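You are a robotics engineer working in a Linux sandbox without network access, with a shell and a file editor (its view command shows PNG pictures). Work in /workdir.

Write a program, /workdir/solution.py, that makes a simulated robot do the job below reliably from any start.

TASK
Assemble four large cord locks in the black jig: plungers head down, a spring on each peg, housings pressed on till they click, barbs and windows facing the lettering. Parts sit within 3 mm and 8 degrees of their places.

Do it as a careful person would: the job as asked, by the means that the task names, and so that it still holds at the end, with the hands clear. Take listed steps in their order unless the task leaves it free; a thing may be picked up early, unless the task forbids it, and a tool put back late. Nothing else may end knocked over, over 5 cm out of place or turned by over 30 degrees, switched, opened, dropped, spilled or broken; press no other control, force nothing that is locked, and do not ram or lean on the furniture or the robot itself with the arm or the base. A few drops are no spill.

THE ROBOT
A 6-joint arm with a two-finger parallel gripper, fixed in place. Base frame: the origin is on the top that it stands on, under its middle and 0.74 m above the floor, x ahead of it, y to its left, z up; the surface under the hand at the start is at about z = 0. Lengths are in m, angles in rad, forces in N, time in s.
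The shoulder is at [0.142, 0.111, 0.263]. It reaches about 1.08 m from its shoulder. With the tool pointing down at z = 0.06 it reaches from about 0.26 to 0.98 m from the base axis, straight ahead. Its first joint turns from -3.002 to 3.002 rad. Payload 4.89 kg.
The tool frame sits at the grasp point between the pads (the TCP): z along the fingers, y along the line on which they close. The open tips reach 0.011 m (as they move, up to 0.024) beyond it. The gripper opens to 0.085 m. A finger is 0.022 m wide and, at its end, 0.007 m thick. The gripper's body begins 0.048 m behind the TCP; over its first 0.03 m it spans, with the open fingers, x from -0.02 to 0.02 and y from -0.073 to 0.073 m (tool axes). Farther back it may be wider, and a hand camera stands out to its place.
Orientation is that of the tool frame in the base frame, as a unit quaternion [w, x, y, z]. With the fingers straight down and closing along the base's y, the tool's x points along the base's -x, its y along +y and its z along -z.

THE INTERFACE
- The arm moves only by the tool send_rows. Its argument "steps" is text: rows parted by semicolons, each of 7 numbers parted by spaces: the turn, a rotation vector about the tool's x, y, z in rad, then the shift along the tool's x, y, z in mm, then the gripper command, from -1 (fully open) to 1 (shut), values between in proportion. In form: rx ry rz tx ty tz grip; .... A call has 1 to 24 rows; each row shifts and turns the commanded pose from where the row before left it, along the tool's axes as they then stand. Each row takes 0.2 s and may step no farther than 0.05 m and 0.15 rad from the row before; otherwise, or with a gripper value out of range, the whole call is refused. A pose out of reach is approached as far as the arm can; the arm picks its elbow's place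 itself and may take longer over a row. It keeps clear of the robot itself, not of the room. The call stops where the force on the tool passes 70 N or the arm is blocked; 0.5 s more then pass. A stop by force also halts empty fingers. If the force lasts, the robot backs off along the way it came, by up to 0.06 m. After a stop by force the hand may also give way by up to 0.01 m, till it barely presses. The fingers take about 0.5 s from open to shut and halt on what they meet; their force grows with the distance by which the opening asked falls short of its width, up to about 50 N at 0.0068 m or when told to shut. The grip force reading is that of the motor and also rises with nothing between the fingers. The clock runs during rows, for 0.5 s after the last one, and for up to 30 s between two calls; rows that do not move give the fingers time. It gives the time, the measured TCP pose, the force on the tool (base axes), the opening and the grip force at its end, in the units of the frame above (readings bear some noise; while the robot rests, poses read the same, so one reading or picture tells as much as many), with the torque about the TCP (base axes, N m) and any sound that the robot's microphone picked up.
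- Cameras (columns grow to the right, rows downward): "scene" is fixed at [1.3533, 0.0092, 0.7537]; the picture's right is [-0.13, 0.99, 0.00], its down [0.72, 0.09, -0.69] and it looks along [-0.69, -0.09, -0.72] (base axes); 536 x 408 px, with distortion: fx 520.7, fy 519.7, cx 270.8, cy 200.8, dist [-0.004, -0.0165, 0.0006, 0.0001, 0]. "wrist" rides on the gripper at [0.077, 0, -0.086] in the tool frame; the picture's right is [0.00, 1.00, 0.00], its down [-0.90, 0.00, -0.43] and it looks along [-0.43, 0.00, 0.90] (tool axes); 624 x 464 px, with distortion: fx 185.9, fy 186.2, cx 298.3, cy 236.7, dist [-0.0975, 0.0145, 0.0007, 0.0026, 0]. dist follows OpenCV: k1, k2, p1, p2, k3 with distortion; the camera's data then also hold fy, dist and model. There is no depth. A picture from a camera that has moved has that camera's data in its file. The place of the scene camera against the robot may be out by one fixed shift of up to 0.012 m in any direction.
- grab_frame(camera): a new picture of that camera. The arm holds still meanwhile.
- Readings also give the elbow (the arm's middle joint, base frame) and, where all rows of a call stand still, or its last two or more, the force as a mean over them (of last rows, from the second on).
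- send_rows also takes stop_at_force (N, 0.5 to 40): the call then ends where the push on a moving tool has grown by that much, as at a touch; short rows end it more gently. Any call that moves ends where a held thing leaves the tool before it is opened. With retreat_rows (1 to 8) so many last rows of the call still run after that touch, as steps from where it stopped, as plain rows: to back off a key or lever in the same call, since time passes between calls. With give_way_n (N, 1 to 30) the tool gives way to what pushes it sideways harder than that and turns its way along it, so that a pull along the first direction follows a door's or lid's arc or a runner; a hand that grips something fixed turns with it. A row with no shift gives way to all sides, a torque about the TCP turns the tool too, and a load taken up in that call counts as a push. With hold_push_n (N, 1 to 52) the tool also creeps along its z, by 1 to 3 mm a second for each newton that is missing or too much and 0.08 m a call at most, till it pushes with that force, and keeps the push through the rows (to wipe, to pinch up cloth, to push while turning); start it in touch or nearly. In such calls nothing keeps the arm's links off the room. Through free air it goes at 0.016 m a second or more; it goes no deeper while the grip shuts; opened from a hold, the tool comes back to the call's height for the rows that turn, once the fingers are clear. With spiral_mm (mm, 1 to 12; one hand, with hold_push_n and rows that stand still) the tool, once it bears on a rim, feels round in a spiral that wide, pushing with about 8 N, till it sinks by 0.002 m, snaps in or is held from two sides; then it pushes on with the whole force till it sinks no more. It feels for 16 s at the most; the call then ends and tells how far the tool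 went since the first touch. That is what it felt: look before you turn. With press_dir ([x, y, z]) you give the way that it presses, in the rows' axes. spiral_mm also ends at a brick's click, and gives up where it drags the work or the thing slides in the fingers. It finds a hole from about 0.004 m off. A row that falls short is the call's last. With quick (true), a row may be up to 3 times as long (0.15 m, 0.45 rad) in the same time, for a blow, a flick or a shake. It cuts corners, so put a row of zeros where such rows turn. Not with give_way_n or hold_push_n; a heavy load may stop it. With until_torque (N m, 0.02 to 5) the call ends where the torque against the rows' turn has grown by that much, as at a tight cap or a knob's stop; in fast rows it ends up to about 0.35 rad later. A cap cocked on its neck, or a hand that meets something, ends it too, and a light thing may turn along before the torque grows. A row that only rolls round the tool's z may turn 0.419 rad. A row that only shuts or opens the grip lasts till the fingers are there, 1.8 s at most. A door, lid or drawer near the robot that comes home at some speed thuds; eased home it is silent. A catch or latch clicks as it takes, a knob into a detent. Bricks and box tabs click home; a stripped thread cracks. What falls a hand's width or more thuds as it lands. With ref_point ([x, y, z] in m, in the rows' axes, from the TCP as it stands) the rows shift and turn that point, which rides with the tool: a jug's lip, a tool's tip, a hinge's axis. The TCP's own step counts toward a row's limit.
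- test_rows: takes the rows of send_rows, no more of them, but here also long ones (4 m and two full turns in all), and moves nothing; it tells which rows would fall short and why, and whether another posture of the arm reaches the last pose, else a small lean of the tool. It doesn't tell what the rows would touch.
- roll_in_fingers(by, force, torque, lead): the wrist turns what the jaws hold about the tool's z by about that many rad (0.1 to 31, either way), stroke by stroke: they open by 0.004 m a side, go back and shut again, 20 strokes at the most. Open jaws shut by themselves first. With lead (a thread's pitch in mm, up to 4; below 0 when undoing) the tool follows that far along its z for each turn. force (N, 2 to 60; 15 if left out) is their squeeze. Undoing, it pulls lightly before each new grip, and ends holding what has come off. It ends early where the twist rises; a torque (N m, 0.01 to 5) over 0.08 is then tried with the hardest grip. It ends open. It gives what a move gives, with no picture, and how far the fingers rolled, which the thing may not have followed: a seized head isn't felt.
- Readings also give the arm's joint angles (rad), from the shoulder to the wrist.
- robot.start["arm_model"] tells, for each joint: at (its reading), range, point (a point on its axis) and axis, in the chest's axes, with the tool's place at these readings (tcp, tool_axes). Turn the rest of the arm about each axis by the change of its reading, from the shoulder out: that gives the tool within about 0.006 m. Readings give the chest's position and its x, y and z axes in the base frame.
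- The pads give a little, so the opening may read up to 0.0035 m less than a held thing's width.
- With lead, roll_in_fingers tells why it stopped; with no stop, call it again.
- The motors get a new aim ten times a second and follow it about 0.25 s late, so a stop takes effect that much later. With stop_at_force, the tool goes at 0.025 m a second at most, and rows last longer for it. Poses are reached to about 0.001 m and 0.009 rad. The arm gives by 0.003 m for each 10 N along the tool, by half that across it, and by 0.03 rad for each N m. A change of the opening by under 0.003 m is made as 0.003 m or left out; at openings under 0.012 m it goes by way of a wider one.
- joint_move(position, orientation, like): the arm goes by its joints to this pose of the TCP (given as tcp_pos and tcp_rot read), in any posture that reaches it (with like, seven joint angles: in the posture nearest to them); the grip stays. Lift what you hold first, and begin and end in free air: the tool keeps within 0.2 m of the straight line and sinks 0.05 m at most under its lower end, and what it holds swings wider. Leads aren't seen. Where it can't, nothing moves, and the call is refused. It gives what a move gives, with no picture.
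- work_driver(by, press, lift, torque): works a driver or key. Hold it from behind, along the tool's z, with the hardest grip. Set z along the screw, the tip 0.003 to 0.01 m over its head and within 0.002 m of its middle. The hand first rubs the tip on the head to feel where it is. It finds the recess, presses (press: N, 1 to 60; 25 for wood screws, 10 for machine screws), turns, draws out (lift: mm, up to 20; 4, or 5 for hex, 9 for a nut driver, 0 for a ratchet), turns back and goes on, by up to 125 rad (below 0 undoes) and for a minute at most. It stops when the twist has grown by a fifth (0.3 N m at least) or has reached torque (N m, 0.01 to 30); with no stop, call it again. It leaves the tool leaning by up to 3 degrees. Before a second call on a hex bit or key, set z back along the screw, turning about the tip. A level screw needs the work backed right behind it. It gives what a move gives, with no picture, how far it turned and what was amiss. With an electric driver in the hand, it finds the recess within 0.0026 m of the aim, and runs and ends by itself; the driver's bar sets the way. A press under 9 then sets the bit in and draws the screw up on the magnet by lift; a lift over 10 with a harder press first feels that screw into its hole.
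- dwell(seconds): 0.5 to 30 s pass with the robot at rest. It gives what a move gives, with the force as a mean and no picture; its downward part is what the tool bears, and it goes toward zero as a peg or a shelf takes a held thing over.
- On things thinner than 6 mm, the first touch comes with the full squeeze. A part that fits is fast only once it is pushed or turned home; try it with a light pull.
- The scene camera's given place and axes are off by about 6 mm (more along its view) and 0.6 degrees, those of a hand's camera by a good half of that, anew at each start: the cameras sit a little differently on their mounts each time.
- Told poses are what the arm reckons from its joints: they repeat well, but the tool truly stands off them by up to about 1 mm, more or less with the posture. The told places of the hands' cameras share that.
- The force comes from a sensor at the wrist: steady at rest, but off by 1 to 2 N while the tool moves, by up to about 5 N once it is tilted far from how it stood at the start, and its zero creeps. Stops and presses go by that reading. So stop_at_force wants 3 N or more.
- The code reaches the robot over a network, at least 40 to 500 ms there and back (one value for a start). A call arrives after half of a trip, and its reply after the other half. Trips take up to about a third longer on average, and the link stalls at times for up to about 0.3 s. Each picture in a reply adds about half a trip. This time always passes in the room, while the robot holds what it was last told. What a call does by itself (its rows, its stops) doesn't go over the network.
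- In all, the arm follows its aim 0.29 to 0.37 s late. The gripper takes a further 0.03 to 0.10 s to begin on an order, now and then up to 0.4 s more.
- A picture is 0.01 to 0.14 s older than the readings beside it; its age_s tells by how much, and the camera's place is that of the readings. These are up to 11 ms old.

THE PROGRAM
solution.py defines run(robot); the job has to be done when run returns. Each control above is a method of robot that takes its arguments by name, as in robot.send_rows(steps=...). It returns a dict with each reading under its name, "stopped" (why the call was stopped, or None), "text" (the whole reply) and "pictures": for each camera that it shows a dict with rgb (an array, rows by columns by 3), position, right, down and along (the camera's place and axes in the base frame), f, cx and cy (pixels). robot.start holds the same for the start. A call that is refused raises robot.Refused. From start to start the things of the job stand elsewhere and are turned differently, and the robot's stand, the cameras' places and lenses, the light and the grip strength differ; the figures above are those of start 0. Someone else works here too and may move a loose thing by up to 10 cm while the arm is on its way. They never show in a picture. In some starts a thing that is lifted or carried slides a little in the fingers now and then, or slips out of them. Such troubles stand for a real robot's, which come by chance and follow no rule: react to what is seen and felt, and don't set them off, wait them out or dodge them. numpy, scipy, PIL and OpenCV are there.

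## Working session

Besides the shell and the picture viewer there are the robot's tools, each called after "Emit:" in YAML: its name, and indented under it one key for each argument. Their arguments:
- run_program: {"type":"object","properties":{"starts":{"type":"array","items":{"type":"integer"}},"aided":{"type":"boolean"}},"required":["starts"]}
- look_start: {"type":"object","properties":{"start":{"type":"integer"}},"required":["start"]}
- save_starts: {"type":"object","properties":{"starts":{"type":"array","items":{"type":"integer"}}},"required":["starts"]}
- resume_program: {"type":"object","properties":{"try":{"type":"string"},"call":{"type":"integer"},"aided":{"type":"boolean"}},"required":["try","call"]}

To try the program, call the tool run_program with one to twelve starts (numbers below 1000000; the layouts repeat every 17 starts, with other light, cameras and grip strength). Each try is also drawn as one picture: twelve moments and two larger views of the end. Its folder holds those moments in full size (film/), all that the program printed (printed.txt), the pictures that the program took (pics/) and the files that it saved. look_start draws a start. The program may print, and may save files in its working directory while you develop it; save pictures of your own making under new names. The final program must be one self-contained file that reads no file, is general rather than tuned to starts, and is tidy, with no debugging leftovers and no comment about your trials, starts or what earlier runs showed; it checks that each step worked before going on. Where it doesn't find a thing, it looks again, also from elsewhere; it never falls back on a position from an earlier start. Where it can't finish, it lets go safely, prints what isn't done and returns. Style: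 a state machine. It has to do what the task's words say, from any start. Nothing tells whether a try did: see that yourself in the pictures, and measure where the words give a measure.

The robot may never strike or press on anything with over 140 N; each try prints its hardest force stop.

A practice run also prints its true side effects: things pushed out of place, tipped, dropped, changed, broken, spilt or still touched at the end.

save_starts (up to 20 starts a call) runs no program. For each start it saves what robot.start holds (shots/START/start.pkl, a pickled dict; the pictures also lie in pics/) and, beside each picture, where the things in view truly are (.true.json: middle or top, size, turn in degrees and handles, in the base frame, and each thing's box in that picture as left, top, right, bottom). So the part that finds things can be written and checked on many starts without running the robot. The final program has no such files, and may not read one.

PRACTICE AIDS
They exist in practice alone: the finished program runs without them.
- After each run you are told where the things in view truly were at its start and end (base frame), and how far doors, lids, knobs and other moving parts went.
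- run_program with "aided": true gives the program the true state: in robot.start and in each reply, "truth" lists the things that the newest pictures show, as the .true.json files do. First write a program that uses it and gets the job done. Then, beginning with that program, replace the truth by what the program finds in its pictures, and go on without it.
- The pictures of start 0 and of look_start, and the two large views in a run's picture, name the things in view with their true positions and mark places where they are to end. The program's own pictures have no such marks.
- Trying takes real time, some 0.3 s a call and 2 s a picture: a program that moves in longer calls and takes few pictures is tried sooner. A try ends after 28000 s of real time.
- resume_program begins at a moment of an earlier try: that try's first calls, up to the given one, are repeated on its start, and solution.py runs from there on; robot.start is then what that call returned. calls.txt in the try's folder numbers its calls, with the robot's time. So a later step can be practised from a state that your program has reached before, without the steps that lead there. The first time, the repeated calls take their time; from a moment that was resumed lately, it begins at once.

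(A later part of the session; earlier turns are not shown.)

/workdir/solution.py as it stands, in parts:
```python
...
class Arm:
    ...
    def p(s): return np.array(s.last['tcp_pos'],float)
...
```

View /tmp/m.png

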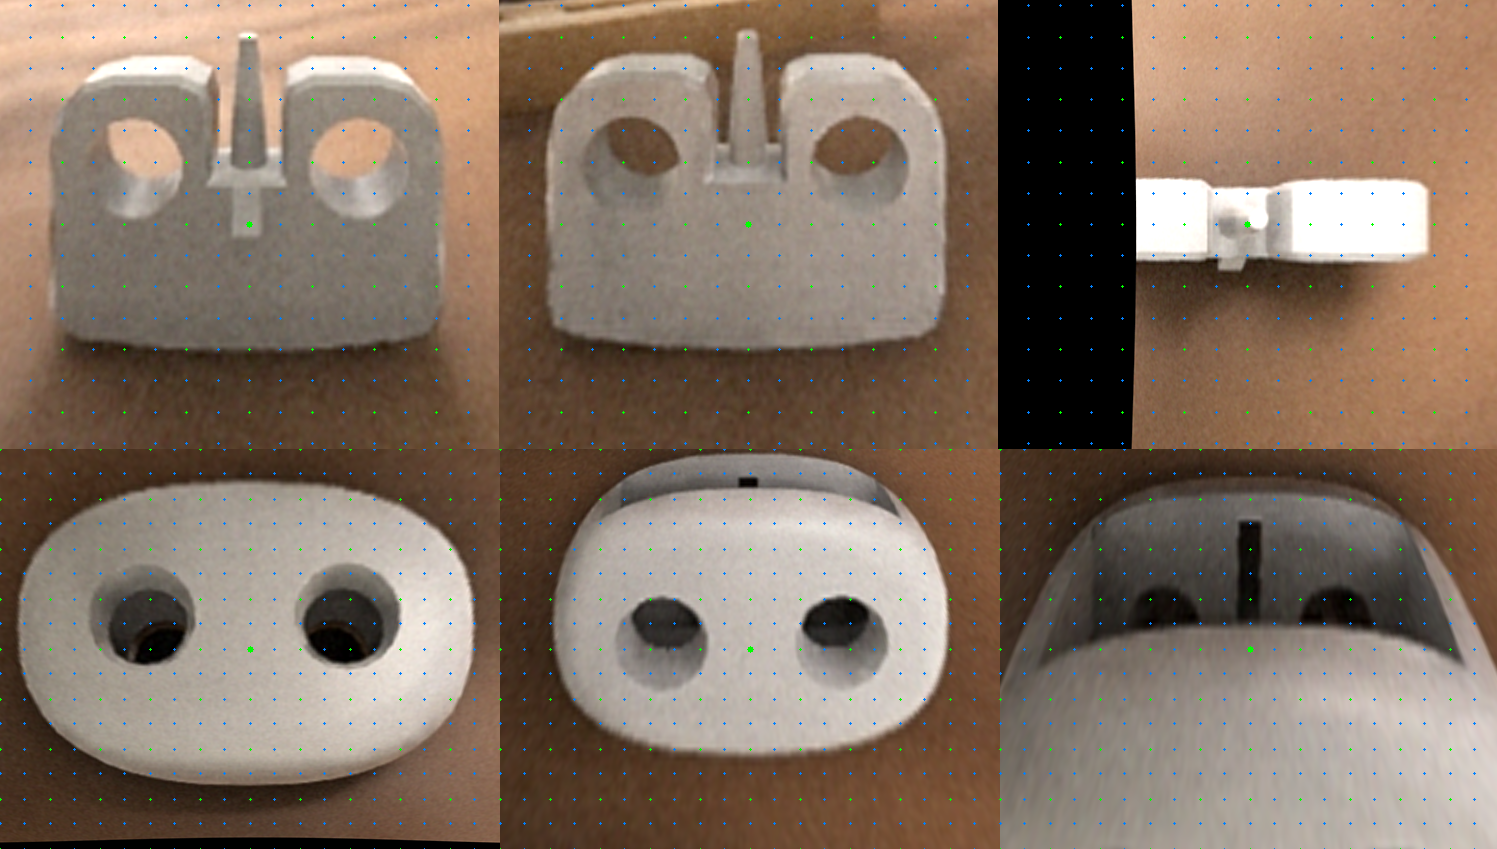

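```bash
cd /workdir
mkdir -p src && python3 - <<'E'
import pickle,numpy as np
for s in range(17):
    d=pickle.load(open(f'/workdir/shots/{s}/start.pkl','rb'))
    print(s,d['chest position'],d['arm_model']['point'][0],d['joint angles'],d['arm_model']['range'][0])
E
cat > src/a_geometry.py <<'E'
"""Assembles four cord locks in the jig: plungers, then springs, then housings.

Lengths are in metres; a pose is a 4 x 4 matrix in the robot's base frame.
"""
from dataclasses import dataclass, field

import cv2
import numpy as np
from scipy import ndimage
from scipy.spatial.transform import Rotation

MM = 0.001
DEG = np.pi / 180
EX, EY, EZ = np.eye(3)


# ---------------------------------------------------------------- geometry

def unit(v):
    v = np.asarray(v, float)
    return v / np.maximum(np.linalg.norm(v, axis=-1, keepdims=True), 1e-12)


def wrap(angle):
    return (angle + np.pi) % (2 * np.pi) - np.pi


def shift(x=0.0, y=0.0, z=0.0):
    pose = np.eye(4)
    pose[:3, 3] = x, y, z
    return pose


def turn(rotvec):
    pose = np.eye(4)
    pose[:3, :3] = cv2.Rodrigues(np.asarray(rotvec, float))[0]
    return pose


def frame(axes, origin):
    pose = np.eye(4)
    pose[:3, :3], pose[:3, 3] = axes, origin
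    return pose


def inverse(pose):
    return frame(pose[:3, :3].T, -pose[:3, 3] @ pose[:3, :3])


def carry(pose, points):
    return np.asarray(points, float) @ pose[:3, :3].T + pose[:3, 3]


def rotvec_of(matrix):
    return Rotation.from_matrix(matrix[:3, :3]).as_rotvec()


def nudge(pose, step):
    """The pose turned about its own origin by step[3:] and shifted by step[:3]."""
    return frame(turn(step[3:])[:3, :3] @ pose[:3, :3], pose[:3, 3] + step[:3])


def gap(start, end):
    """The step that nudges one pose onto another."""
    return np.r_[end[:3, 3] - start[:3, 3], rotvec_of(end[:3, :3] @ start[:3, :3].T)]


def heading(pose):
    return np.arctan2(pose[1, 0], pose[0, 0])


def on_table(x, y, yaw, z=0.0):
    return shift(x, y, z) @ turn(EZ * yaw)


def tool_pose(position, yaw, tilt=0.0):
    """Fingers down, the camera looking towards yaw; a tilt swings the fingers that way too."""
    return shift(*position) @ turn(EZ * yaw) @ turn(EY * (np.pi - tilt))


class Box:
    def __init__(self, pose, low, high):
        low, high = np.asarray(low, float), np.asarray(high, float)
        self.pose = pose @ shift(*(low + high) / 2)
        self.half = np.abs(high - low) / 2

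    def local(self, points):
        return (points - self.pose[:3, 3]) @ self.pose[:3, :3]

    def distance(self, points):
        beyond = np.abs(self.local(points)) - self.half
        return np.linalg.norm(np.maximum(beyond, 0), axis=-1) + np.minimum(beyond.max(-1), 0)

    def hides(self, eye, points):
        """Which of the points lie behind or in the box, seen from the eye."""
        start = self.local(eye)
        way = self.local(points) - start
        way = np.where(np.abs(way) < 1e-9, 1e-9, way)
        a, b = (-self.half - start) / way, (self.half - start) / way
        enter, leave = np.minimum(a, b).max(-1), np.maximum(a, b).min(-1)
        return (enter < leave) & (enter < 1) & (leave > 0)


E
cat > src/b_arm.py <<'E'
# ---------------------------------------------------------------- the arm

FULL_OPENING = 0.085
CAMERA_IN_TOOL = np.array([0.077, 0.0, -0.086])


class Linkage:
    """Where the arm's links stand for a tool pose, in its elbow-up posture."""
    UPPER_ARM, FOREARM, SIDE_STEP, WRIST_LINK, WRIST_ACROSS, HAND = 0.425, 0.392, 0.134, 0.1, 0.127, 0.242
    ROLL_LIMIT = 3.0

    def __init__(self, start):
        self.shoulder = np.add(start["chest position"], start["arm_model"]["point"][0])

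    def _wrist(self, pose):
        centre = pose[:3, 3] - self.HAND * pose[:3, 2]
        out = centre - self.shoulder
        pan = np.arctan2(out[1], out[0]) - np.arcsin(min(1.0, self.SIDE_STEP / np.hypot(*out[:2])))
        side = np.array([-np.sin(pan), np.cos(pan), 0.0])
        return centre, side, unit(np.cross(pose[:3, 2], side))

    def roll(self, pose):
        """The last joint's angle."""
        link = self._wrist(pose)[2]
        return np.arctan2(link @ pose[:3, 1], -link @ pose[:3, 0])

    def _joints(self, pose):
        centre, side, link = self._wrist(pose)
        knuckle = centre - self.WRIST_LINK * link
        wrist = knuckle - self.WRIST_ACROSS * side
        return centre, knuckle, wrist, side

    def spare_reach(self, pose):
        span = np.linalg.norm(self._joints(pose)[2] - self.shoulder)
        return min(self.UPPER_ARM + self.FOREARM - span, span - 0.25)

    def reaches(self, pose):
        return self.spare_reach(pose) > 6 * MM and abs(self.roll(pose)) < self.ROLL_LIMIT

    def spheres(self, pose):
        """Centres and radii of spheres that cover the wrist and the forearm."""
        centre, knuckle, wrist, side = self._joints(pose)
        out = wrist - self.shoulder
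        span = np.linalg.norm(out)
        along = (self.UPPER_ARM ** 2 - self.FOREARM ** 2 + span ** 2) / (2 * span)
        rise = np.sqrt(max(self.UPPER_ARM ** 2 - along ** 2, 0.0))
        elbow = self.shoulder + along * out / span + rise * unit(np.cross(out, side))
        axis, link = pose[:3, 2], unit(centre - knuckle)
        centres = [centre + 0.08 * axis, centre + 0.04 * axis, centre, centre - 0.03 * axis,
                   centre - 0.05 * link, knuckle, knuckle - 0.03 * link, knuckle - 0.06 * side,
                   wrist, wrist - 0.02 * side]
        centres += [wrist + share * (elbow - wrist) for share in (0.12, 0.24, 0.36, 0.5)]
        return np.array(centres), np.full(len(centres), 0.05)

    def path(self, start, end):
        """Poses along a straight line; the hand rolls the way that its last joint allows."""
        swing = np.cross(start[:3, 2], end[:3, 2])
        swing = unit(swing) * np.arctan2(np.linalg.norm(swing), start[:3, 2] @ end[:3, 2])
        travel = end[:3, 3] - start[:3, 3]
        first, last = self.roll(start), self.roll(end)
        pan = np.arccos(np.clip(self._wrist(start)[1] @ self._wrist(end)[1], -1, 1))
        turning = np.linalg.norm(swing) + abs(last - first) + pan
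        count = int(max(np.linalg.norm(travel) / 0.04, turning / 0.13)) + 1
        poses = []
        for share in np.arange(1, count + 1) / count:
            pose = nudge(start, share * np.r_[travel, swing])
            poses.append(pose @ turn(EZ * (first + share * (last - first) - self.roll(pose))))
        return poses


class Arm:
    """Moves the tool by rows, and keeps track of the pose that they command."""

    def __init__(self, robot):
        self.robot = robot
        self.linkage = Linkage(robot.start)
        self.reading = robot.start
        self.aim = self.pose
        self.opening = FULL_OPENING

    @property
    def pose(self):
        w, x, y, z = self.reading["tcp_rot"]
        return frame(Rotation.from_quat([x, y, z, w]).as_matrix(), self.reading["tcp_pos"])

    @property
    def width(self):
        return self.reading["gripper_width"]

    @property
    def force(self):
        return np.array(self.reading["contact_force"])

    def _rows(self, poses):
        grip = float(np.clip(1 - 2 * self.opening / FULL_OPENING, -1, 1))
        rows = []
        for before, after in zip([self.aim] + poses, poses):
            step = inverse(before) @ after
            rows.append(" ".join(f"{v:.5f}" for v in (*rotvec_of(step), *step[:3, 3] / MM, grip)))
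        return "; ".join(rows)

    def follow(self, poses, **options):
        """Runs through the poses. False if something stopped the arm on the way."""
        for first in range(0, len(poses), 24):
            batch = poses[first:first + 24]
            self.reading = self.robot.send_rows(steps=self._rows(batch), **options)
            miss = gap(batch[-1], self.pose)
            if self.reading["stopped"]:
                self.aim = self.pose
                return False
            if np.linalg.norm(miss[:3]) > 2 * MM or np.linalg.norm(miss[3:]) > 0.02:
                self.aim = self.pose
            else:
                self.aim = nudge(batch[-1], 0.3 * miss)
        return True

    def move(self, *goals, rest=1, **options):
        poses, start = [], self.aim
        for goal in goals:
            poses += self.linkage.path(start, goal)
            start = goal
        return self.follow(poses + [start] * rest, **options)

    def set_opening(self, opening):
        self.opening = opening
        self.follow([self.aim])

    def picture(self, camera="wrist"):
        return self.robot.grab_frame(camera=camera)["pictures"][camera]


E
cat > src/c_view.py <<'E'
# ---------------------------------------------------------------- pictures

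class Mount:
    """How the hand camera truly sits against its told place, in its own axes."""

    def __init__(self):
        self.offset = np.eye(4)


class View:
    """One picture with its camera."""

    def __init__(self, picture, mount=None):
        u, _, vt = np.linalg.svd(np.stack([picture["right"], picture["down"], picture["along"]], 1))
        self.told = frame(u @ vt, picture["position"])
        self.mount = mount or Mount()
        self.focal = np.array([picture["f"], picture.get("fy", picture["f"])])
        self.centre = np.array([picture["cx"], picture["cy"]])
        self.dist = np.asarray(picture.get("dist", np.zeros(5)), float)
        self.rgb = np.asarray(picture["rgb"], np.float32)

    @property
    def pose(self):
        return self.told @ self.mount.offset

    @property
    def eye(self):
        return self.pose[:3, 3]

    def project(self, points):
        """Pixel coordinates of points; those behind the camera land far outside the picture."""
        pose = self.pose
        q = (points - pose[:3, 3]) @ pose[:3, :3]
        depth = np.maximum(q[..., 2], 1e-4)
        x, y = q[..., 0] / depth, q[..., 1] / depth
        r = x * x + y * y
        k1, k2, p1, p2, k3 = self.dist
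        gain = 1 + r * (k1 + r * (k2 + r * k3))
        uv = np.stack([x * gain + 2 * p1 * x * y + p2 * (r + 2 * x * x),
                       y * gain + p1 * (r + 2 * y * y) + 2 * p2 * x * y], -1) * self.focal + self.centre
        corner = np.hypot(*self.rgb.shape[:2]) / 2 / self.focal[0]
        uv[r > 2.0 * corner ** 2] = -1000.0
        return uv

    def rays(self, pixels):
        matrix = np.array([[self.focal[0], 0, self.centre[0]], [0, self.focal[1], self.centre[1]], [0, 0, 1]])
        flat = cv2.undistortPointsIter(np.asarray(pixels, float).reshape(-1, 1, 2), matrix, self.dist,
                                       None, None, (cv2.TERM_CRITERIA_COUNT, 40, 0))[:, 0]
        return unit(np.c_[flat, np.ones(len(flat))] @ self.pose[:3, :3].T)

    def framed(self, uv, margin=3):
        rows, columns = self.rgb.shape[:2]
        return ((uv[..., 0] >= margin) & (uv[..., 0] < columns - margin)
                & (uv[..., 1] >= margin) & (uv[..., 1] < rows - margin))


def sample(image, uv):
    """Bilinear values of an image at pixel coordinates of any shape."""
    flat = uv.reshape(-1, 2).astype(np.float32)
    count = len(flat)
    flat = np.pad(flat, ((0, -count % 1024 + 1024 * (count == 0)), (0, 0))).reshape(-1, 1024, 2)
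    values = cv2.remap(image, flat, None, cv2.INTER_LINEAR, borderMode=cv2.BORDER_REPLICATE)
    return values.reshape(-1, *image.shape[2:])[:count].reshape(*uv.shape[:-1], *image.shape[2:])


class Plan:
    """A regular grid of points on a level plane."""

    def __init__(self, pose, low, high, pitch):
        self.pose, self.low, self.pitch = pose, np.asarray(low, float), pitch
        x, y = np.meshgrid(np.arange(low[0], high[0], pitch), np.arange(low[1], high[1], pitch))
        self.shape = x.shape
        self.points = carry(pose, np.stack([x, y, 0 * x], -1))

    def at(self, height):
        return self.points + EZ * height

    def cells(self, points):
        """Column and row of points."""
        return (carry(inverse(self.pose), points)[..., :2] - self.low) / self.pitch

    def bar_mean(self, image, yaw, length, width, along=0.0, across=0.0):
        """For each cell, the mean of the image over a rectangle laid there."""
        reach = int(np.hypot(length / 2 + abs(along), width / 2 + abs(across)) / self.pitch) + 2
        x, y = np.meshgrid(*[np.arange(-reach, reach + 1) * self.pitch] * 2)
        angle = yaw - heading(self.pose)
        a = x * np.cos(angle) + y * np.sin(angle) - along
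        b = y * np.cos(angle) - x * np.sin(angle) - across
        kernel = (np.clip((length / 2 - np.abs(a)) / self.pitch + 0.5, 0, 1)
                  * np.clip((width / 2 - np.abs(b)) / self.pitch + 0.5, 0, 1))
        return cv2.filter2D(image.astype(np.float32), -1, (kernel / kernel.sum()).astype(np.float32),
                            borderType=cv2.BORDER_CONSTANT)


def ramp(value, low, high):
    return np.clip((value - low) / (high - low), 0, 1)


def table_colour(colours):
    """The median of those colours that could be the wooden top."""
    colours = colours.reshape(-1, 3)
    red, green, blue = colours.T
    wooden = (red > 1.15 * green) & (red < 1.9 * green) & (green > 1.1 * blue) & (red > 30)
    return np.median(colours[wooden] if wooden.sum() > 50 else colours, axis=0)


def jig_candidates(view):
    """Poses of black bars of the jig's size that have bare table around them, the likeliest first."""
    plan = Plan(np.eye(4), (-0.2, -1.0), (1.2, 1.0), 4 * MM)
    uv = view.project(plan.at(0.012))
    seen = view.framed(uv)
    colours = sample(cv2.GaussianBlur(view.rgb, (0, 0), 0.7), uv)
    table = table_colour(colours[seen])
    red, _, blue = np.moveaxis(colours / table, -1, 0)
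    black = ramp(red, 0.7, 0.45) * ramp(blue / (red + 0.02), 1.0, 1.25) * seen
    wood = ramp(blue / (red + 0.02), 1.35, 1.15) * ramp(red, 0.3, 0.5) * seen
    yaws = np.arange(0, 180, 4) * DEG
    scores = []
    for yaw in yaws:
        sides = [plan.bar_mean(wood, yaw, 0.2, 0.014, across=side) for side in (-0.042, 0.042)]
        ends = [plan.bar_mean(wood, yaw, 0.02, 0.05, along=end) for end in (-0.14, 0.14)]
        scores.append(plan.bar_mean(black, yaw, 0.21, 0.032) * np.sqrt(np.maximum(sides[0] * sides[1], 0))
                      * (0.5 + 0.25 * (ends[0] + ends[1])))
    best, which = np.max(scores, 0), np.argmax(scores, 0)
    peaks = np.argwhere((best == ndimage.maximum_filter(best, 31)) & (best > 0.15))
    peaks = sorted(map(tuple, peaks), key=lambda cell: -best[cell])[:3]
    return [(best[cell], on_table(*plan.points[cell][:2], yaws[which[cell]])) for cell in peaks]


E
cat > dev/lib.py <<'E'
import glob,pickle,json,sys,time
for f in sorted(glob.glob('/workdir/src/*.py')): exec(compile(open(f).read(),f,'exec'))
def loadpic(f):
    d=json.load(open(f[:-4]+'.json')); d={k:(np.array(v) if isinstance(v,list) else v) for k,v in d.items()}
    d['rgb']=cv2.imread(f)[:,:,::-1].copy(); return d
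def tile(ims,cols,out='/tmp/m.png'):
    ims=[np.clip(i,0,255).astype(np.uint8) for i in ims]; ims=[i if i.ndim==3 else np.dstack([i]*3) for i in ims]
    h=max(i.shape[0] for i in ims);w=max(i.shape[1] for i in ims)
    ims=[cv2.copyMakeBorder(i,0,h-i.shape[0],0,w-i.shape[1],0) for i in ims]
    while len(ims)%cols: ims.append(ims[0]*0)
    cv2.imwrite(out,np.vstack([np.hstack(ims[i:i+cols]) for i in range(0,len(ims),cols)])[:,:,::-1])
np.set_printoptions(precision=2,suppress=True,linewidth=160)
E
cat > /tmp/a.py <<'E'
exec(open('/workdir/dev/lib.py').read())
for s in range(17):
    d=pickle.load(open(f'shots/{s}/start.pkl','rb'))
    t=time.time()
    print(s,[[ '%.2f %.3f %.3f %.0f'%(sc,p[0,3],p[1,3],heading(p)/DEG) for sc,p in jig_candidates(View(d['pictures'][c]))] for c in ('scene','wrist')],'%.1f'%(time.time()-t))
E
python3 /tmp/a.py
```

```text
0 [-0.0011, 0.0001, 0.2628] [0.06, 0.0, 0.0] [-0.632, 0.19, 0.0, 1.864, 2.054, 1.571, -0.632] [-2.96706, 2.96706]
1 [-0.0012, -0.0001, 0.2628] [0.06, 0.0, 0.0] [-0.513, 0.07, 0.0, 1.845, 1.915, 1.571, -0.513] [-2.96706, 2.96706]
2 [0.0002, 0.0001, 0.2631] [0.06, 0.0, 0.0] [-1.292, -0.101, 0.0, 2.142, 2.04, 1.573, -1.297] [-2.96706, 2.96706]
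3 [0.0, -0.0002, 0.2631] [0.06, 0.0, 0.0] [-0.15, -0.215, 0.0, 2.072, 1.859, 1.571, -0.148] [-2.96706, 2.96706]
4 [0.0, -0.0001, 0.2631] [0.06, 0.0, 0.0] [-0.513, -0.098, 0.0, 2.032, 1.936, 1.571, -0.511] [-2.96706, 2.96706]
5 [0.0001, -0.0001, 0.2631] [0.06, 0.0, 0.0] [-0.279, 0.072, 0.0, 1.784, 1.855, 1.573, -0.278] [-2.96706, 2.96706]
6 [-0.0002, -0.0, 0.263] [0.06, 0.0, 0.0] [-1.114, 0.202, 0.0, 1.885, 2.087, 1.571, -1.114] [-2.96706, 2.96706]
7 [-0.0, 0.0, 0.2629] [0.06, 0.0, 0.0] [-1.257, 0.126, 0.0, 1.883, 2.007, 1.571, -1.257] [-2.96706, 2.96706]
8 [-0.0002, -0.0001, 0.2632] [0.06, 0.0, 0.0] [-1.185, 0.002, 0.0, 1.946, 1.948, 1.571, -1.185] [-2.96706, 2.96706]
9 [0.0001, -0.0, 0.2629] [0.06, 0.0, 0.0] [-1.548, -0.154, 0.0, 2.175, 2.019, 1.571, -1.55] [-2.96706, 2.96706]
10 [0.0, 0.0001, 0.263] [0.06, 0.0, 0.0] [0.045, -0.208, 0.0, 2.176, 1.967, 1.571, 0.045] [-2.96706, 2.96706]
11 [0.0, 0.0001, 0.2629] [0.06, 0.0, 0.0] [0.576, -0.052, 0.0, 2.063, 2.011, 1.571, 0.576] [-2.96706, 2.96706]
12 [0.0001, -0.0001, 0.2631] [0.06, 0.0, 0.0] [0.216, 0.045, 0.0, 1.845, 1.892, 1.571, 0.216] [-2.96706, 2.96706]
13 [-0.0001, -0.0001, 0.2631] [0.06, 0.0, 0.0] [-0.445, -0.082, 0.0, 1.92, 1.838, 1.571, -0.445] [-2.96706, 2.96706]
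14 [-0.0001, -0.0001, 0.263] [0.06, 0.0, 0.0] [-0.613, 0.166, 0.0, 1.77, 1.937, 1.571, -0.613] [-2.96706, 2.96706]
15 [0.0001, 0.0003, 0.263] [0.06, 0.0, 0.0] [-1.454, -0.077, 0.0, 2.164, 2.089, 1.571, -1.454] [-2.96706, 2.96706]
16 [0.0, 0.0, 0.263] [0.06, 0.0, 0.0] [0.248, -0.009, 0.0, 1.892, 1.883, 1.571, 0.248] [-2.96706, 2.96706]
0 [['0.84 0.764 -0.152 176', '0.55 0.108 -0.428 36', '0.24 0.036 0.128 20'], ['0.54 0.752 -0.136 0', '0.44 0.832 -0.004 20', '0.26 0.724 -0.600 132']] 4.2
1 [['0.91 0.740 -0.204 0', '0.21 -0.024 -0.284 28', '0.21 0.172 -0.212 4'], ['0.57 0.756 -0.192 176', '0.35 0.860 0.060 20', '0.22 0.856 -0.340 156']] 4.6
2 [['0.73 0.700 -0.184 4', '0.18 0.708 0.228 132', '0.17 1.084 0.236 48'], ['0.35 0.568 -0.148 24', '0.32 0.704 -0.196 8', '0.23 0.508 -0.524 164']] 4.9
3 [['0.84 0.720 -0.148 176', '0.22 0.084 0.088 12', '0.21 0.212 -0.152 4'], ['0.54 0.704 -0.148 176', '0.30 0.764 0.308 40', '0.26 1.084 -0.076 64']] 4.5
4 [['0.82 0.728 -0.248 0', '0.36 0.016 -0.272 32', '0.26 0.112 -0.244 8'], ['0.59 0.700 -0.236 0', '0.17 0.788 0.164 44', '0.15 0.800 0.728 132']] 4.6
5 [['0.87 0.716 -0.140 176', '0.39 0.176 -0.276 40', '0.24 0.084 0.116 16'], ['0.73 0.700 -0.148 176', '0.41 0.896 -0.244 160', '0.27 0.880 0.200 16']] 4.6
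6 [['0.81 0.632 -0.288 176', '0.32 0.052 -0.208 28', '0.28 0.116 -0.288 4'], ['0.31 0.640 -0.208 8', '0.28 0.672 -0.284 0', '0.23 1.016 -0.272 36']] 4.3
7 [['0.88 0.692 -0.136 0'], ['0.42 0.612 -0.232 16', '0.22 0.776 -0.152 152', '0.20 0.992 -0.076 88']] 3.9
8 [['0.81 0.696 -0.132 0'], ['0.34 0.624 -0.156 20', '0.31 0.788 -0.544 0', '0.26 0.980 -0.044 12']] 4.4
9 [['0.94 0.560 -0.288 176', '0.23 0.024 -0.292 176', '0.22 -0.052 -0.300 28'], ['0.38 0.432 -0.200 28', '0.26 0.736 -0.296 124', '0.25 0.536 -0.300 0']] 4.5
10 [['0.93 0.708 -0.248 0'], ['0.59 0.676 -0.244 172', '0.39 0.680 -0.040 152', '0.28 1.016 0.052 60']] 4.3
11 [['0.79 0.536 0.412 40', '0.24 0.252 -0.288 60', '0.20 0.216 -0.108 96'], ['0.68 0.552 0.412 40', '0.28 0.588 0.148 148', '0.27 0.780 0.620 108']] 4.5
12 [['0.94 0.648 -0.148 4', '0.22 -0.060 0.152 16', '0.20 0.044 0.108 36'], ['0.73 0.648 -0.148 0', '0.42 0.788 0.016 164', '0.20 0.964 0.812 44']] 4.5
13 [['0.72 0.604 -0.296 176', '0.44 0.000 -0.304 4', '0.30 0.004 -0.212 16'], ['0.53 0.592 -0.304 176', '0.47 0.868 -0.328 164', '0.19 0.772 0.824 32']] 4.5
14 [['0.98 0.704 -0.236 0', '0.44 0.184 -0.488 48', '0.26 0.072 -0.236 172'], ['0.74 0.700 -0.244 0', '0.41 0.848 0.008 16', '0.29 0.812 -0.384 160']] 4.8
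15 [['0.81 0.644 -0.244 176', '0.26 0.040 -0.248 12', '0.17 0.088 -0.132 20'], ['0.42 0.472 -0.180 40', '0.36 0.460 -0.588 160', '0.25 0.640 -0.244 176']] 4.6
16 [['0.92 0.660 -0.292 4', '0.35 0.076 -0.204 32', '0.19 -0.136 -0.264 88'], ['0.46 0.772 0.048 160', '0.39 0.652 -0.284 4', '0.25 1.084 0.156 60']] 4.6
```

```bash
cd /workdir && ls src dev runs
cat > dev/c1.py <<'E'
import pickle
def run(robot):
    arm=Arm(robot); out=[]; 
    truth={}
    def note(r):
        for t in r.get('truth') or []: truth[(t['name'],tuple(t['centre']))]=t
    note(robot.start)
    jig=jig_candidates(View(robot.start['pictures']['scene']))[0][1]
    if jig[:3,0]@jig[:3,3]<0: jig=jig@turn(EZ*np.pi)
    yaw=heading(jig)
    def shot(name,x,y,z,dyaw,tilt=0):
        pose=tool_pose(carry(jig,[x,y,z]),yaw+dyaw*DEG,tilt*DEG)
        while arm.linkage.spare_reach(pose)<0.01: pose=shift(*(-0.01*unit(pose[:3,3]*[1,1,0])))@pose
        ok=arm.move(pose)
        r=robot.grab_frame(camera='wrist'); note(r)
        out.append(dict(name=name,pic=r['pictures']['wrist'],read={k:v for k,v in arm.reading.items() if k not in('truth','pictures','text')},goal=pose,ok=ok,roll=arm.linkage.roll(arm.pose)))
        if not ok or np.linalg.norm(gap(pose,arm.pose)[:3])>0.0015: print(name,ok,gap(pose,arm.pose))
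    arm.move(nudge(arm.pose,np.r_[0,0,0.30-arm.pose[2,3],0,0,0]))
    shot('s0',-0.12,0.10,0.24,0)
    shot('s1',-0.12,0.0,0.17,0)
    shot('s2',0.05,0.0,0.17,0)
    shot('s3',0.22,0.02,0.17,0)
    shot('s4',0.22,0.16,0.17,0)
    shot('s5',0.05,0.16,0.17,0)
    shot('s6',-0.12,0.16,0.17,0)
    shot('c0',0.0,0.02,0.10,90)
    shot('c1',0.03,0.02,0.07,0)
    shot('c2',0.0,0.0,0.07,-90)
    shot('c3',-0.03,0.02,0.07,-140)
    shot('c4',0.0,-0.02,0.07,-90,25)
    shot('c5',0.05,0.0,0.07,0,25)
    pickle.dump(dict(shots=out,truth=list(truth.values()),jig=jig),open('data.pkl','wb'))
E
cat src/*.py dev/c1.py > solution.py
```

```text
dev:
ba.py
base.py
e1.py
e2.py
e3.py
e4.py
e5.py
he0.npy
lib.py
mont.py
vz.py

runs:
002_start1
003_start0
004_start0
005_start0
006_start0
007_start0

src:
a_geometry.py
b_arm.py
c_view.py
```

Emit:
run_program:
  starts: [0,1,3,6,9,11,13,14,15]
  aided: true

```text
start 0: the program ran to its end; ended at 40 s after 27 calls; force stops 0; side effects: none; picture: runs/008_start0/film.png
truly, at the start (base frame, m): large lock plunger middle [0.851, -0.18, 0.012], turned -144.0 degrees; large lock plunger middle [0.866, 0.027, 0.012], turned -42.0 degrees; large lock plunger middle [0.741, -0.105, 0.012], turned 2.0 degrees; large lock plunger middle [0.943, -0.121, 0.012], turned -125.0 degrees; large lock housing middle [0.769, 0.043, 0.007], turned 9.0 degrees; large lock housing middle [0.694, 0.0, 0.007], turned -161.0 degrees; large lock housing middle [0.924, -0.182, 0.007], turned -148.0 degrees; large lock housing middle [0.51, -0.013, 0.007], turned 140.0 degrees; yellow cord tip middle [0.484, -0.164, 0.006], turned -180.0 degrees; yellow cord tip middle [0.442, -0.164, 0.006], turned -180.0 degrees; spring rack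 middle [0.609, -0.077, 0.011], turned -178.0 degrees; yellow drawcord middle [0.464, -0.077, 0.003]; red cord tip middle [0.398, -0.164, 0.006], turned -180.0 degrees; housing rack middle [0.751, -0.235, 0.011], turned -180.0 degrees; red cord tip middle [0.356, -0.164, 0.006], turned -180.0 degrees; red drawcord middle [0.377, -0.077, 0.003]
truly, at the end (base frame, m): large lock plunger middle [0.851, -0.18, 0.012], turned -144.0 degrees; large lock plunger middle [0.866, 0.027, 0.012], turned -42.0 degrees; large lock plunger middle [0.741, -0.105, 0.012], turned 2.0 degrees; large lock plunger middle [0.943, -0.121, 0.012], turned -125.0 degrees; large lock housing middle [0.769, 0.043, 0.007], turned 9.0 degrees; large lock housing middle [0.694, 0.0, 0.007], turned -161.0 degrees; large lock housing middle [0.924, -0.182, 0.007], turned -148.0 degrees; large lock housing middle [0.51, -0.013, 0.007], turned 140.0 degrees; housing rack middle [0.751, -0.235, 0.011], turned -180.0 degrees; plunger rack middle [0.856, -0.05, 0.007], turned -180.0 degrees; spring rack middle [0.609, -0.077, 0.011], turned -178.0 degrees; leaflet middle [0.839, -0.397, 0.133], turned 174.0 degrees; yellow cord tip middle [0.484, -0.164, 0.006], turned -180.0 degrees; yellow drawcord middle [0.464, -0.077, 0.003]; yellow cord tip middle [0.442, -0.164, 0.006], turned -180.0 degrees; red cord tip middle [0.398, -0.164, 0.006], turned -180.0 degrees

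start 1: the program ran to its end; ended at 50 s after 27 calls; force stops 0; side effects: none; picture: runs/008_start1/film.png
truly, at the start (base frame, m): large lock plunger middle [0.686, -0.331, 0.012], turned -51.0 degrees; large lock spring middle [0.774, -0.027, 0.023], turned 166.0 degrees; large lock plunger middle [0.603, -0.244, 0.012], turned 68.0 degrees; large lock spring middle [0.737, -0.018, 0.023], turned 166.0 degrees; large lock plunger middle [0.912, -0.241, 0.012], turned 144.0 degrees; large lock spring middle [0.7, -0.008, 0.023], turned 166.0 degrees; large lock plunger middle [0.778, -0.158, 0.012], turned -126.0 degrees; large lock spring middle [0.663, 0.001, 0.023], turned 166.0 degrees; large lock housing middle [0.578, -0.303, 0.007], turned 81.0 degrees; large lock housing middle [0.885, -0.159, 0.007], turned 87.0 degrees; large lock housing middle [0.505, -0.118, 0.009], turned -47.0 degrees; large lock housing middle [0.582, -0.182, 0.007], turned 93.0 degrees; yellow drawcord middle [0.464, -0.127, 0.003]; yellow cord tip middle [0.484, -0.214, 0.006], turned -180.0 degrees; yellow cord tip middle [0.442, -0.214, 0.006], turned -180.0 degrees; red cord tip middle [0.398, -0.214, 0.006], turned -180.0 degrees
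truly, at the end (base frame, m): large lock plunger middle [0.686, -0.331, 0.012], turned -51.0 degrees; large lock spring middle [0.774, -0.027, 0.023], turned 166.0 degrees; large lock plunger middle [0.603, -0.244, 0.012], turned 68.0 degrees; large lock spring middle [0.737, -0.018, 0.023], turned 166.0 degrees; large lock plunger middle [0.912, -0.241, 0.012], turned 144.0 degrees; large lock spring middle [0.7, -0.008, 0.023], turned 166.0 degrees; large lock plunger middle [0.778, -0.158, 0.012], turned -126.0 degrees; large lock spring middle [0.663, 0.001, 0.023], turned 166.0 degrees; large lock housing middle [0.578, -0.303, 0.007], turned 81.0 degrees; large lock housing middle [0.885, -0.159, 0.007], turned 87.0 degrees; large lock housing middle [0.505, -0.118, 0.009], turned -47.0 degrees; large lock housing middle [0.582, -0.182, 0.007], turned 93.0 degrees; housing rack middle [0.751, -0.285, 0.011], turned -180.0 degrees; plunger rack middle [0.856, -0.1, 0.007], turned -180.0 degrees; spring rack middle [0.719, -0.013, 0.011], turned 166.0 degrees; leaflet middle [0.773, -0.461, 0.133], turned 180.0 degrees

start 3: the program ran to its end; ended at 38 s after 27 calls; force stops 0; side effects: none; picture: runs/008_start3/film.png
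truly, at the start (base frame, m): large lock plunger middle [0.949, 0.012, 0.012], turned 123.0 degrees; large lock plunger middle [0.773, -0.005, 0.012], turned -64.0 degrees; large lock plunger middle [0.773, -0.093, 0.012], turned 145.0 degrees; large lock plunger middle [0.959, -0.204, 0.012], turned 132.0 degrees; large lock housing middle [0.906, -0.202, 0.012], turned 116.0 degrees; large lock housing middle [0.883, -0.166, 0.007], turned 84.0 degrees; large lock housing middle [0.541, -0.141, 0.007], turned 134.0 degrees; large lock housing middle [0.786, -0.284, 0.007], turned -64.0 degrees; spring rack middle [0.561, -0.028, 0.011], turned 174.0 degrees; yellow drawcord middle [0.415, -0.078, 0.003]; red drawcord middle [0.328, -0.078, 0.003]; yellow cord tip middle [0.435, -0.164, 0.006], turned 180.0 degrees; yellow cord tip middle [0.393, -0.164, 0.006], turned 180.0 degrees; red cord tip middle [0.349, -0.164, 0.006], turned 180.0 degrees; white drawcord middle [0.243, -0.078, 0.003]; red cord tip middle [0.307, -0.164, 0.006], turned 180.0 degrees
truly, at the end (base frame, m): large lock plunger middle [0.949, 0.012, 0.012], turned 123.0 degrees; large lock plunger middle [0.773, -0.005, 0.012], turned -64.0 degrees; large lock plunger middle [0.773, -0.093, 0.012], turned 145.0 degrees; large lock plunger middle [0.959, -0.204, 0.012], turned 132.0 degrees; large lock housing middle [0.906, -0.202, 0.012], turned 116.0 degrees; large lock housing middle [0.883, -0.166, 0.007], turned 84.0 degrees; large lock housing middle [0.541, -0.141, 0.007], turned 134.0 degrees; large lock housing middle [0.786, -0.284, 0.007], turned -64.0 degrees; housing rack middle [0.791, -0.215, 0.011], turned 176.0 degrees; plunger rack middle [0.807, -0.05, 0.007], turned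 180.0 degrees; spring rack middle [0.561, -0.028, 0.011], turned 174.0 degrees; leaflet middle [0.712, -0.419, 0.133], turned 180.0 degrees; yellow cord tip middle [0.435, -0.164, 0.006], turned 180.0 degrees; yellow drawcord middle [0.415, -0.078, 0.003]; yellow cord tip middle [0.393, -0.164, 0.006], turned 180.0 degrees; red cord tip middle [0.349, -0.164, 0.006], turned 180.0 degrees

start 6: the program ran to its end; ended at 40 s after 27 calls; force stops 0; side effects: none; picture: runs/008_start6/film.png
truly, at the start (base frame, m): large lock plunger middle [0.805, -0.371, 0.012], turned 71.0 degrees; large lock spring middle [0.562, -0.169, 0.023], turned -172.0 degrees; large lock plunger middle [0.77, -0.374, 0.012], turned -69.0 degrees; large lock spring middle [0.525, -0.174, 0.023], turned -172.0 degrees; large lock plunger middle [0.794, -0.318, 0.003], turned 140.0 degrees; large lock plunger middle [0.439, -0.325, 0.012], turned -52.0 degrees; large lock housing middle [0.518, -0.313, 0.01], turned -53.0 degrees; large lock housing middle [0.889, -0.278, 0.007], turned 55.0 degrees; large lock housing middle [0.683, -0.131, 0.007], turned -33.0 degrees; large lock housing middle [0.574, -0.371, 0.007], turned -8.0 degrees; yellow cord tip middle [0.385, -0.314, 0.006], turned 180.0 degrees; yellow cord tip middle [0.344, -0.314, 0.006], turned -180.0 degrees; red cord tip middle [0.299, -0.314, 0.006], turned 180.0 degrees; red cord tip middle [0.258, -0.314, 0.006], turned -180.0 degrees; housing rack middle [0.606, -0.411, 0.011], turned 171.0 degrees; yellow drawcord middle [0.365, -0.228, 0.003]
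truly, at the end (base frame, m): large lock plunger middle [0.805, -0.371, 0.012], turned 71.0 degrees; large lock spring middle [0.562, -0.169, 0.023], turned -172.0 degrees; large lock plunger middle [0.77, -0.374, 0.012], turned -69.0 degrees; large lock spring middle [0.525, -0.174, 0.023], turned -172.0 degrees; large lock plunger middle [0.794, -0.318, 0.003], turned 140.0 degrees; large lock plunger middle [0.439, -0.325, 0.012], turned -52.0 degrees; large lock housing middle [0.518, -0.313, 0.01], turned -53.0 degrees; large lock housing middle [0.889, -0.278, 0.007], turned 55.0 degrees; large lock housing middle [0.683, -0.131, 0.007], turned -33.0 degrees; large lock housing middle [0.574, -0.371, 0.007], turned -8.0 degrees; plunger rack middle [0.758, -0.2, 0.007], turned 180.0 degrees; housing rack middle [0.606, -0.411, 0.011], turned 171.0 degrees; spring rack middle [0.506, -0.177, 0.011], turned -172.0 degrees; leaflet middle [0.663, -0.569, 0.133], turned 180.0 degrees; yellow cord tip middle [0.385, -0.314, 0.006], turned 180.0 degrees; yellow drawcord middle [0.365, -0.228, 0.003]
s2 True [ 0.0007218   0.00108782 -0.0008     -0.00186003  0.00406921  0.00377111]

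start 9: the program ran to its end; ended at 41 s after 27 calls; force stops 0; side effects: none; picture: runs/008_start9/film.png
truly, at the start (base frame, m): large lock plunger middle [0.566, -0.177, 0.012], turned -170.0 degrees; large lock spring middle [0.467, -0.2, 0.023], turned -149.0 degrees; large lock plunger middle [0.433, -0.085, 0.012], turned -133.0 degrees; large lock spring middle [0.434, -0.22, 0.023], turned -149.0 degrees; large lock plunger middle [0.383, -0.326, 0.012], turned -168.0 degrees; large lock plunger middle [0.701, -0.359, 0.012], turned 70.0 degrees; large lock housing middle [0.782, -0.269, 0.007], turned -150.0 degrees; large lock housing middle [0.523, -0.366, 0.013], turned -26.0 degrees; large lock housing middle [0.712, -0.273, 0.007], turned -58.0 degrees; large lock housing middle [0.71, -0.132, 0.007], turned -19.0 degrees; red cord tip middle [0.199, -0.314, 0.006], turned 180.0 degrees; yellow cord tip middle [0.244, -0.314, 0.006], turned -180.0 degrees; red cord tip middle [0.158, -0.314, 0.006], turned -180.0 degrees; yellow cord tip middle [0.285, -0.314, 0.006], turned 180.0 degrees; white cord tip middle [0.113, -0.314, 0.006], turned 180.0 degrees; white cord tip middle [0.072, -0.314, 0.006], turned -180.0 degrees
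truly, at the end (base frame, m): large lock plunger middle [0.566, -0.177, 0.012], turned -170.0 degrees; large lock spring middle [0.467, -0.2, 0.023], turned -149.0 degrees; large lock plunger middle [0.433, -0.085, 0.012], turned -133.0 degrees; large lock spring middle [0.434, -0.22, 0.023], turned -149.0 degrees; large lock plunger middle [0.383, -0.326, 0.012], turned -168.0 degrees; large lock plunger middle [0.701, -0.359, 0.012], turned 70.0 degrees; large lock housing middle [0.782, -0.269, 0.007], turned -150.0 degrees; large lock housing middle [0.523, -0.366, 0.013], turned -26.0 degrees; large lock housing middle [0.712, -0.273, 0.007], turned -58.0 degrees; large lock housing middle [0.71, -0.132, 0.007], turned -19.0 degrees; plunger rack middle [0.657, -0.192, 0.007], turned -177.0 degrees; housing rack middle [0.528, -0.392, 0.011], turned -172.0 degrees; spring rack middle [0.418, -0.23, 0.011], turned -149.0 degrees; leaflet middle [0.606, -0.555, 0.133], turned -179.0 degrees; yellow cord tip middle [0.285, -0.314, 0.006], turned 180.0 degrees; yellow drawcord middle [0.265, -0.228, 0.003]

start 11: the program ran to its end; ended at 39 s after 27 calls; force stops 0; side effects: none; picture: runs/008_start11/film.png
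truly, at the start (base frame, m): large lock plunger middle [0.488, 0.436, 0.012], turned 60.0 degrees; large lock plunger middle [0.574, 0.515, 0.012], turned -136.0 degrees; large lock plunger middle [0.485, 0.26, 0.012], turned -171.0 degrees; large lock plunger middle [0.443, 0.7, 0.012], turned -160.0 degrees; large lock housing middle [0.554, 0.667, 0.007], turned -114.0 degrees; large lock housing middle [0.652, 0.352, 0.012], turned 46.0 degrees; large lock housing middle [0.467, 0.322, 0.007], turned -40.0 degrees; large lock housing middle [0.483, 0.605, 0.007], turned 148.0 degrees; yellow drawcord middle [0.313, 0.274, 0.003]; yellow cord tip middle [0.389, 0.227, 0.006], turned -135.0 degrees; yellow cord tip middle [0.359, 0.198, 0.006], turned -135.0 degrees; spring rack middle [0.423, 0.502, 0.011], turned -129.0 degrees; red drawcord middle [0.251, 0.212, 0.003]; red cord tip middle [0.328, 0.167, 0.006], turned -135.0 degrees; red cord tip middle [0.298, 0.137, 0.006], turned -135.0 degrees; white cord tip middle [0.267, 0.106, 0.006], turned -135.0 degrees
truly, at the end (base frame, m): large lock plunger middle [0.488, 0.436, 0.012], turned 60.0 degrees; large lock spring middle [0.458, 0.547, 0.023], turned -129.0 degrees; large lock plunger middle [0.574, 0.515, 0.012], turned -136.0 degrees; large lock spring middle [0.435, 0.517, 0.023], turned -129.0 degrees; large lock plunger middle [0.485, 0.26, 0.012], turned -171.0 degrees; large lock spring middle [0.411, 0.488, 0.023], turned -129.0 degrees; large lock plunger middle [0.443, 0.7, 0.012], turned -160.0 degrees; large lock housing middle [0.554, 0.667, 0.007], turned -114.0 degrees; large lock housing middle [0.652, 0.352, 0.012], turned 46.0 degrees; large lock housing middle [0.467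, 0.322, 0.007], turned -40.0 degrees; large lock housing middle [0.483, 0.605, 0.007], turned 148.0 degrees; housing rack middle [0.627, 0.366, 0.011], turned -135.0 degrees; plunger rack middle [0.571, 0.571, 0.007], turned -135.0 degrees; spring rack middle [0.423, 0.502, 0.011], turned -129.0 degrees; leaflet middle [0.803, 0.286, 0.133], turned -134.0 degrees; yellow cord tip middle [0.389, 0.227, 0.006], turned -135.0 degrees

start 13: the program ran to its end; ended at 38 s after 27 calls; force stops 0; side effects: none; picture: runs/008_start13/film.png
truly, at the start (base frame, m): large lock plunger middle [0.788, -0.297, 0.012], turned 3.0 degrees; large lock plunger middle [0.721, -0.34, 0.012], turned -54.0 degrees; large lock spring middle [0.514, -0.252, 0.023], turned 177.0 degrees; large lock plunger middle [0.673, -0.329, 0.012], turned -153.0 degrees; large lock plunger middle [0.578, -0.196, 0.012], turned -122.0 degrees; large lock housing middle [0.445, -0.348, 0.007], turned 51.0 degrees; large lock housing middle [0.754, -0.247, 0.007], turned 9.0 degrees; large lock housing middle [0.433, -0.408, 0.007], turned -171.0 degrees; large lock housing middle [0.356, -0.163, 0.007], turned -26.0 degrees; spring rack middle [0.495, -0.251, 0.011], turned 177.0 degrees; plunger rack middle [0.708, -0.2, 0.007], turned 180.0 degrees; yellow drawcord middle [0.315, -0.228, 0.003]
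truly, at the end (base frame, m): large lock plunger middle [0.788, -0.297, 0.012], turned 3.0 degrees; large lock spring middle [0.552, -0.254, 0.023], turned 177.0 degrees; large lock plunger middle [0.721, -0.34, 0.012], turned -54.0 degrees; large lock spring middle [0.514, -0.252, 0.023], turned 177.0 degrees; large lock plunger middle [0.673, -0.329, 0.012], turned -153.0 degrees; large lock plunger middle [0.578, -0.196, 0.012], turned -122.0 degrees; large lock housing middle [0.754, -0.247, 0.007], turned 9.0 degrees; large lock housing middle [0.356, -0.163, 0.007], turned -26.0 degrees; housing rack middle [0.603, -0.385, 0.011], turned 180.0 degrees; plunger rack middle [0.708, -0.2, 0.007], turned 180.0 degrees; spring rack middle [0.495, -0.251, 0.011], turned 177.0 degrees; leaflet middle [0.728, -0.551, 0.133], turned -177.0 degrees; yellow cord tip middle [0.335, -0.314, 0.006], turned 180.0 degrees; yellow drawcord middle [0.315, -0.228, 0.003]; yellow cord tip middle [0.294, -0.314, 0.006], turned -180.0 degrees; red cord tip middle [0.249, -0.314, 0.006], turned 180.0 degrees

start 14: the program ran to its end; ended at 38 s after 27 calls; force stops 0; side effects: none; picture: runs/008_start14/film.png
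truly, at the start (base frame, m): large lock plunger middle [0.897, -0.035, 0.012], turned -136.0 degrees; large lock plunger middle [0.611, -0.387, 0.012], turned 83.0 degrees; large lock plunger middle [0.903, -0.127, 0.012], turned 74.0 degrees; large lock plunger middle [0.489, -0.225, 0.012], turned -166.0 degrees; large lock housing middle [0.581, -0.159, 0.013], turned -83.0 degrees; large lock housing middle [0.468, -0.137, 0.007], turned 65.0 degrees; large lock housing middle [0.772, -0.39, 0.007], turned 154.0 degrees; large lock housing middle [0.574, -0.285, 0.007], turned -148.0 degrees; plunger rack middle [0.683, -0.148, 0.007], turned -179.0 degrees; spring rack middle [0.624, -0.078, 0.011], turned 174.0 degrees; housing rack middle [0.677, -0.31, 0.011], turned -176.0 degrees; yellow cord tip middle [0.435, -0.264, 0.006], turned 180.0 degrees; yellow drawcord middle [0.415, -0.178, 0.003]; yellow cord tip middle [0.394, -0.264, 0.006], turned -180.0 degrees; red cord tip middle [0.349, -0.264, 0.006], turned 180.0 degrees; red drawcord middle [0.328, -0.178, 0.003]
truly, at the end (base frame, m): large lock plunger middle [0.897, -0.035, 0.012], turned -136.0 degrees; large lock spring middle [0.681, -0.084, 0.023], turned 174.0 degrees; large lock plunger middle [0.903, -0.127, 0.012], turned 74.0 degrees; large lock plunger middle [0.489, -0.225, 0.012], turned -166.0 degrees; large lock housing middle [0.581, -0.159, 0.013], turned -83.0 degrees; large lock housing middle [0.468, -0.137, 0.007], turned 65.0 degrees; large lock housing middle [0.772, -0.39, 0.007], turned 154.0 degrees; large lock housing middle [0.574, -0.285, 0.007], turned -148.0 degrees; housing rack middle [0.677, -0.31, 0.011], turned -176.0 degrees; plunger rack middle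 [0.683, -0.148, 0.007], turned -179.0 degrees; spring rack middle [0.624, -0.078, 0.011], turned 174.0 degrees; leaflet middle [0.713, -0.519, 0.133], turned 180.0 degrees; yellow cord tip middle [0.435, -0.264, 0.006], turned 180.0 degrees; yellow drawcord middle [0.415, -0.178, 0.003]; yellow cord tip middle [0.394, -0.264, 0.006], turned -180.0 degrees; red cord tip middle [0.349, -0.264, 0.006], turned 180.0 degrees

start 15: the program ran to its end; ended at 43 s after 27 calls; force stops 0; side effects: none; picture: runs/008_start15/film.png
truly, at the start (base frame, m): large lock plunger middle [0.896, -0.309, 0.012], turned -38.0 degrees; large lock plunger middle [0.701, -0.277, 0.012], turned 160.0 degrees; large lock plunger middle [0.934, -0.138, 0.012], turned 18.0 degrees; large lock plunger middle [0.808, -0.299, 0.012], turned 20.0 degrees; large lock housing middle [0.499, -0.266, 0.007], turned 26.0 degrees; large lock housing middle [0.85, -0.208, 0.007], turned -29.0 degrees; large lock housing middle [0.561, -0.097, 0.007], turned -168.0 degrees; large lock housing middle [0.617, -0.06, 0.013], turned -99.0 degrees; red cord tip middle [0.258, -0.264, 0.006], turned -180.0 degrees; white cord tip middle [0.213, -0.264, 0.006], turned 180.0 degrees; red cord tip middle [0.299, -0.264, 0.006], turned 180.0 degrees; white cord tip middle [0.172, -0.264, 0.006], turned -180.0 degrees; yellow cord tip middle [0.344, -0.264, 0.006], turned -180.0 degrees; blue cord tip middle [0.126, -0.264, 0.006], turned 180.0 degrees; yellow cord tip middle [0.385, -0.264, 0.006], turned 180.0 degrees; red drawcord middle [0.278, -0.178, 0.003]
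truly, at the end (base frame, m): large lock plunger middle [0.896, -0.309, 0.012], turned -38.0 degrees; large lock plunger middle [0.701, -0.277, 0.012], turned 160.0 degrees; large lock plunger middle [0.934, -0.138, 0.012], turned 18.0 degrees; large lock plunger middle [0.808, -0.299, 0.012], turned 20.0 degrees; large lock housing middle [0.499, -0.266, 0.007], turned 26.0 degrees; large lock housing middle [0.85, -0.208, 0.007], turned -29.0 degrees; large lock housing middle [0.561, -0.097, 0.007], turned -168.0 degrees; large lock housing middle [0.617, -0.06, 0.013], turned -99.0 degrees; housing rack middle [0.653, -0.335, 0.011], turned 180.0 degrees; plunger rack middle [0.719, -0.086, 0.007], turned 176.0 degrees; spring rack middle [0.502, -0.182, 0.011], turned 175.0 degrees; leaflet middle [0.675, -0.479, 0.133], turned 175.0 degrees; yellow cord tip middle [0.385, -0.264, 0.006], turned 180.0 degrees; yellow drawcord middle [0.365, -0.178, 0.003]; yellow cord tip middle [0.344, -0.264, 0.006], turned -180.0 degrees; red cord tip middle [0.299, -0.264, 0.006], turned 180.0 degrees
s3 True [-0.00075922  0.00099514  0.0011      0.0018599  -0.00406893 -0.00022825]
```

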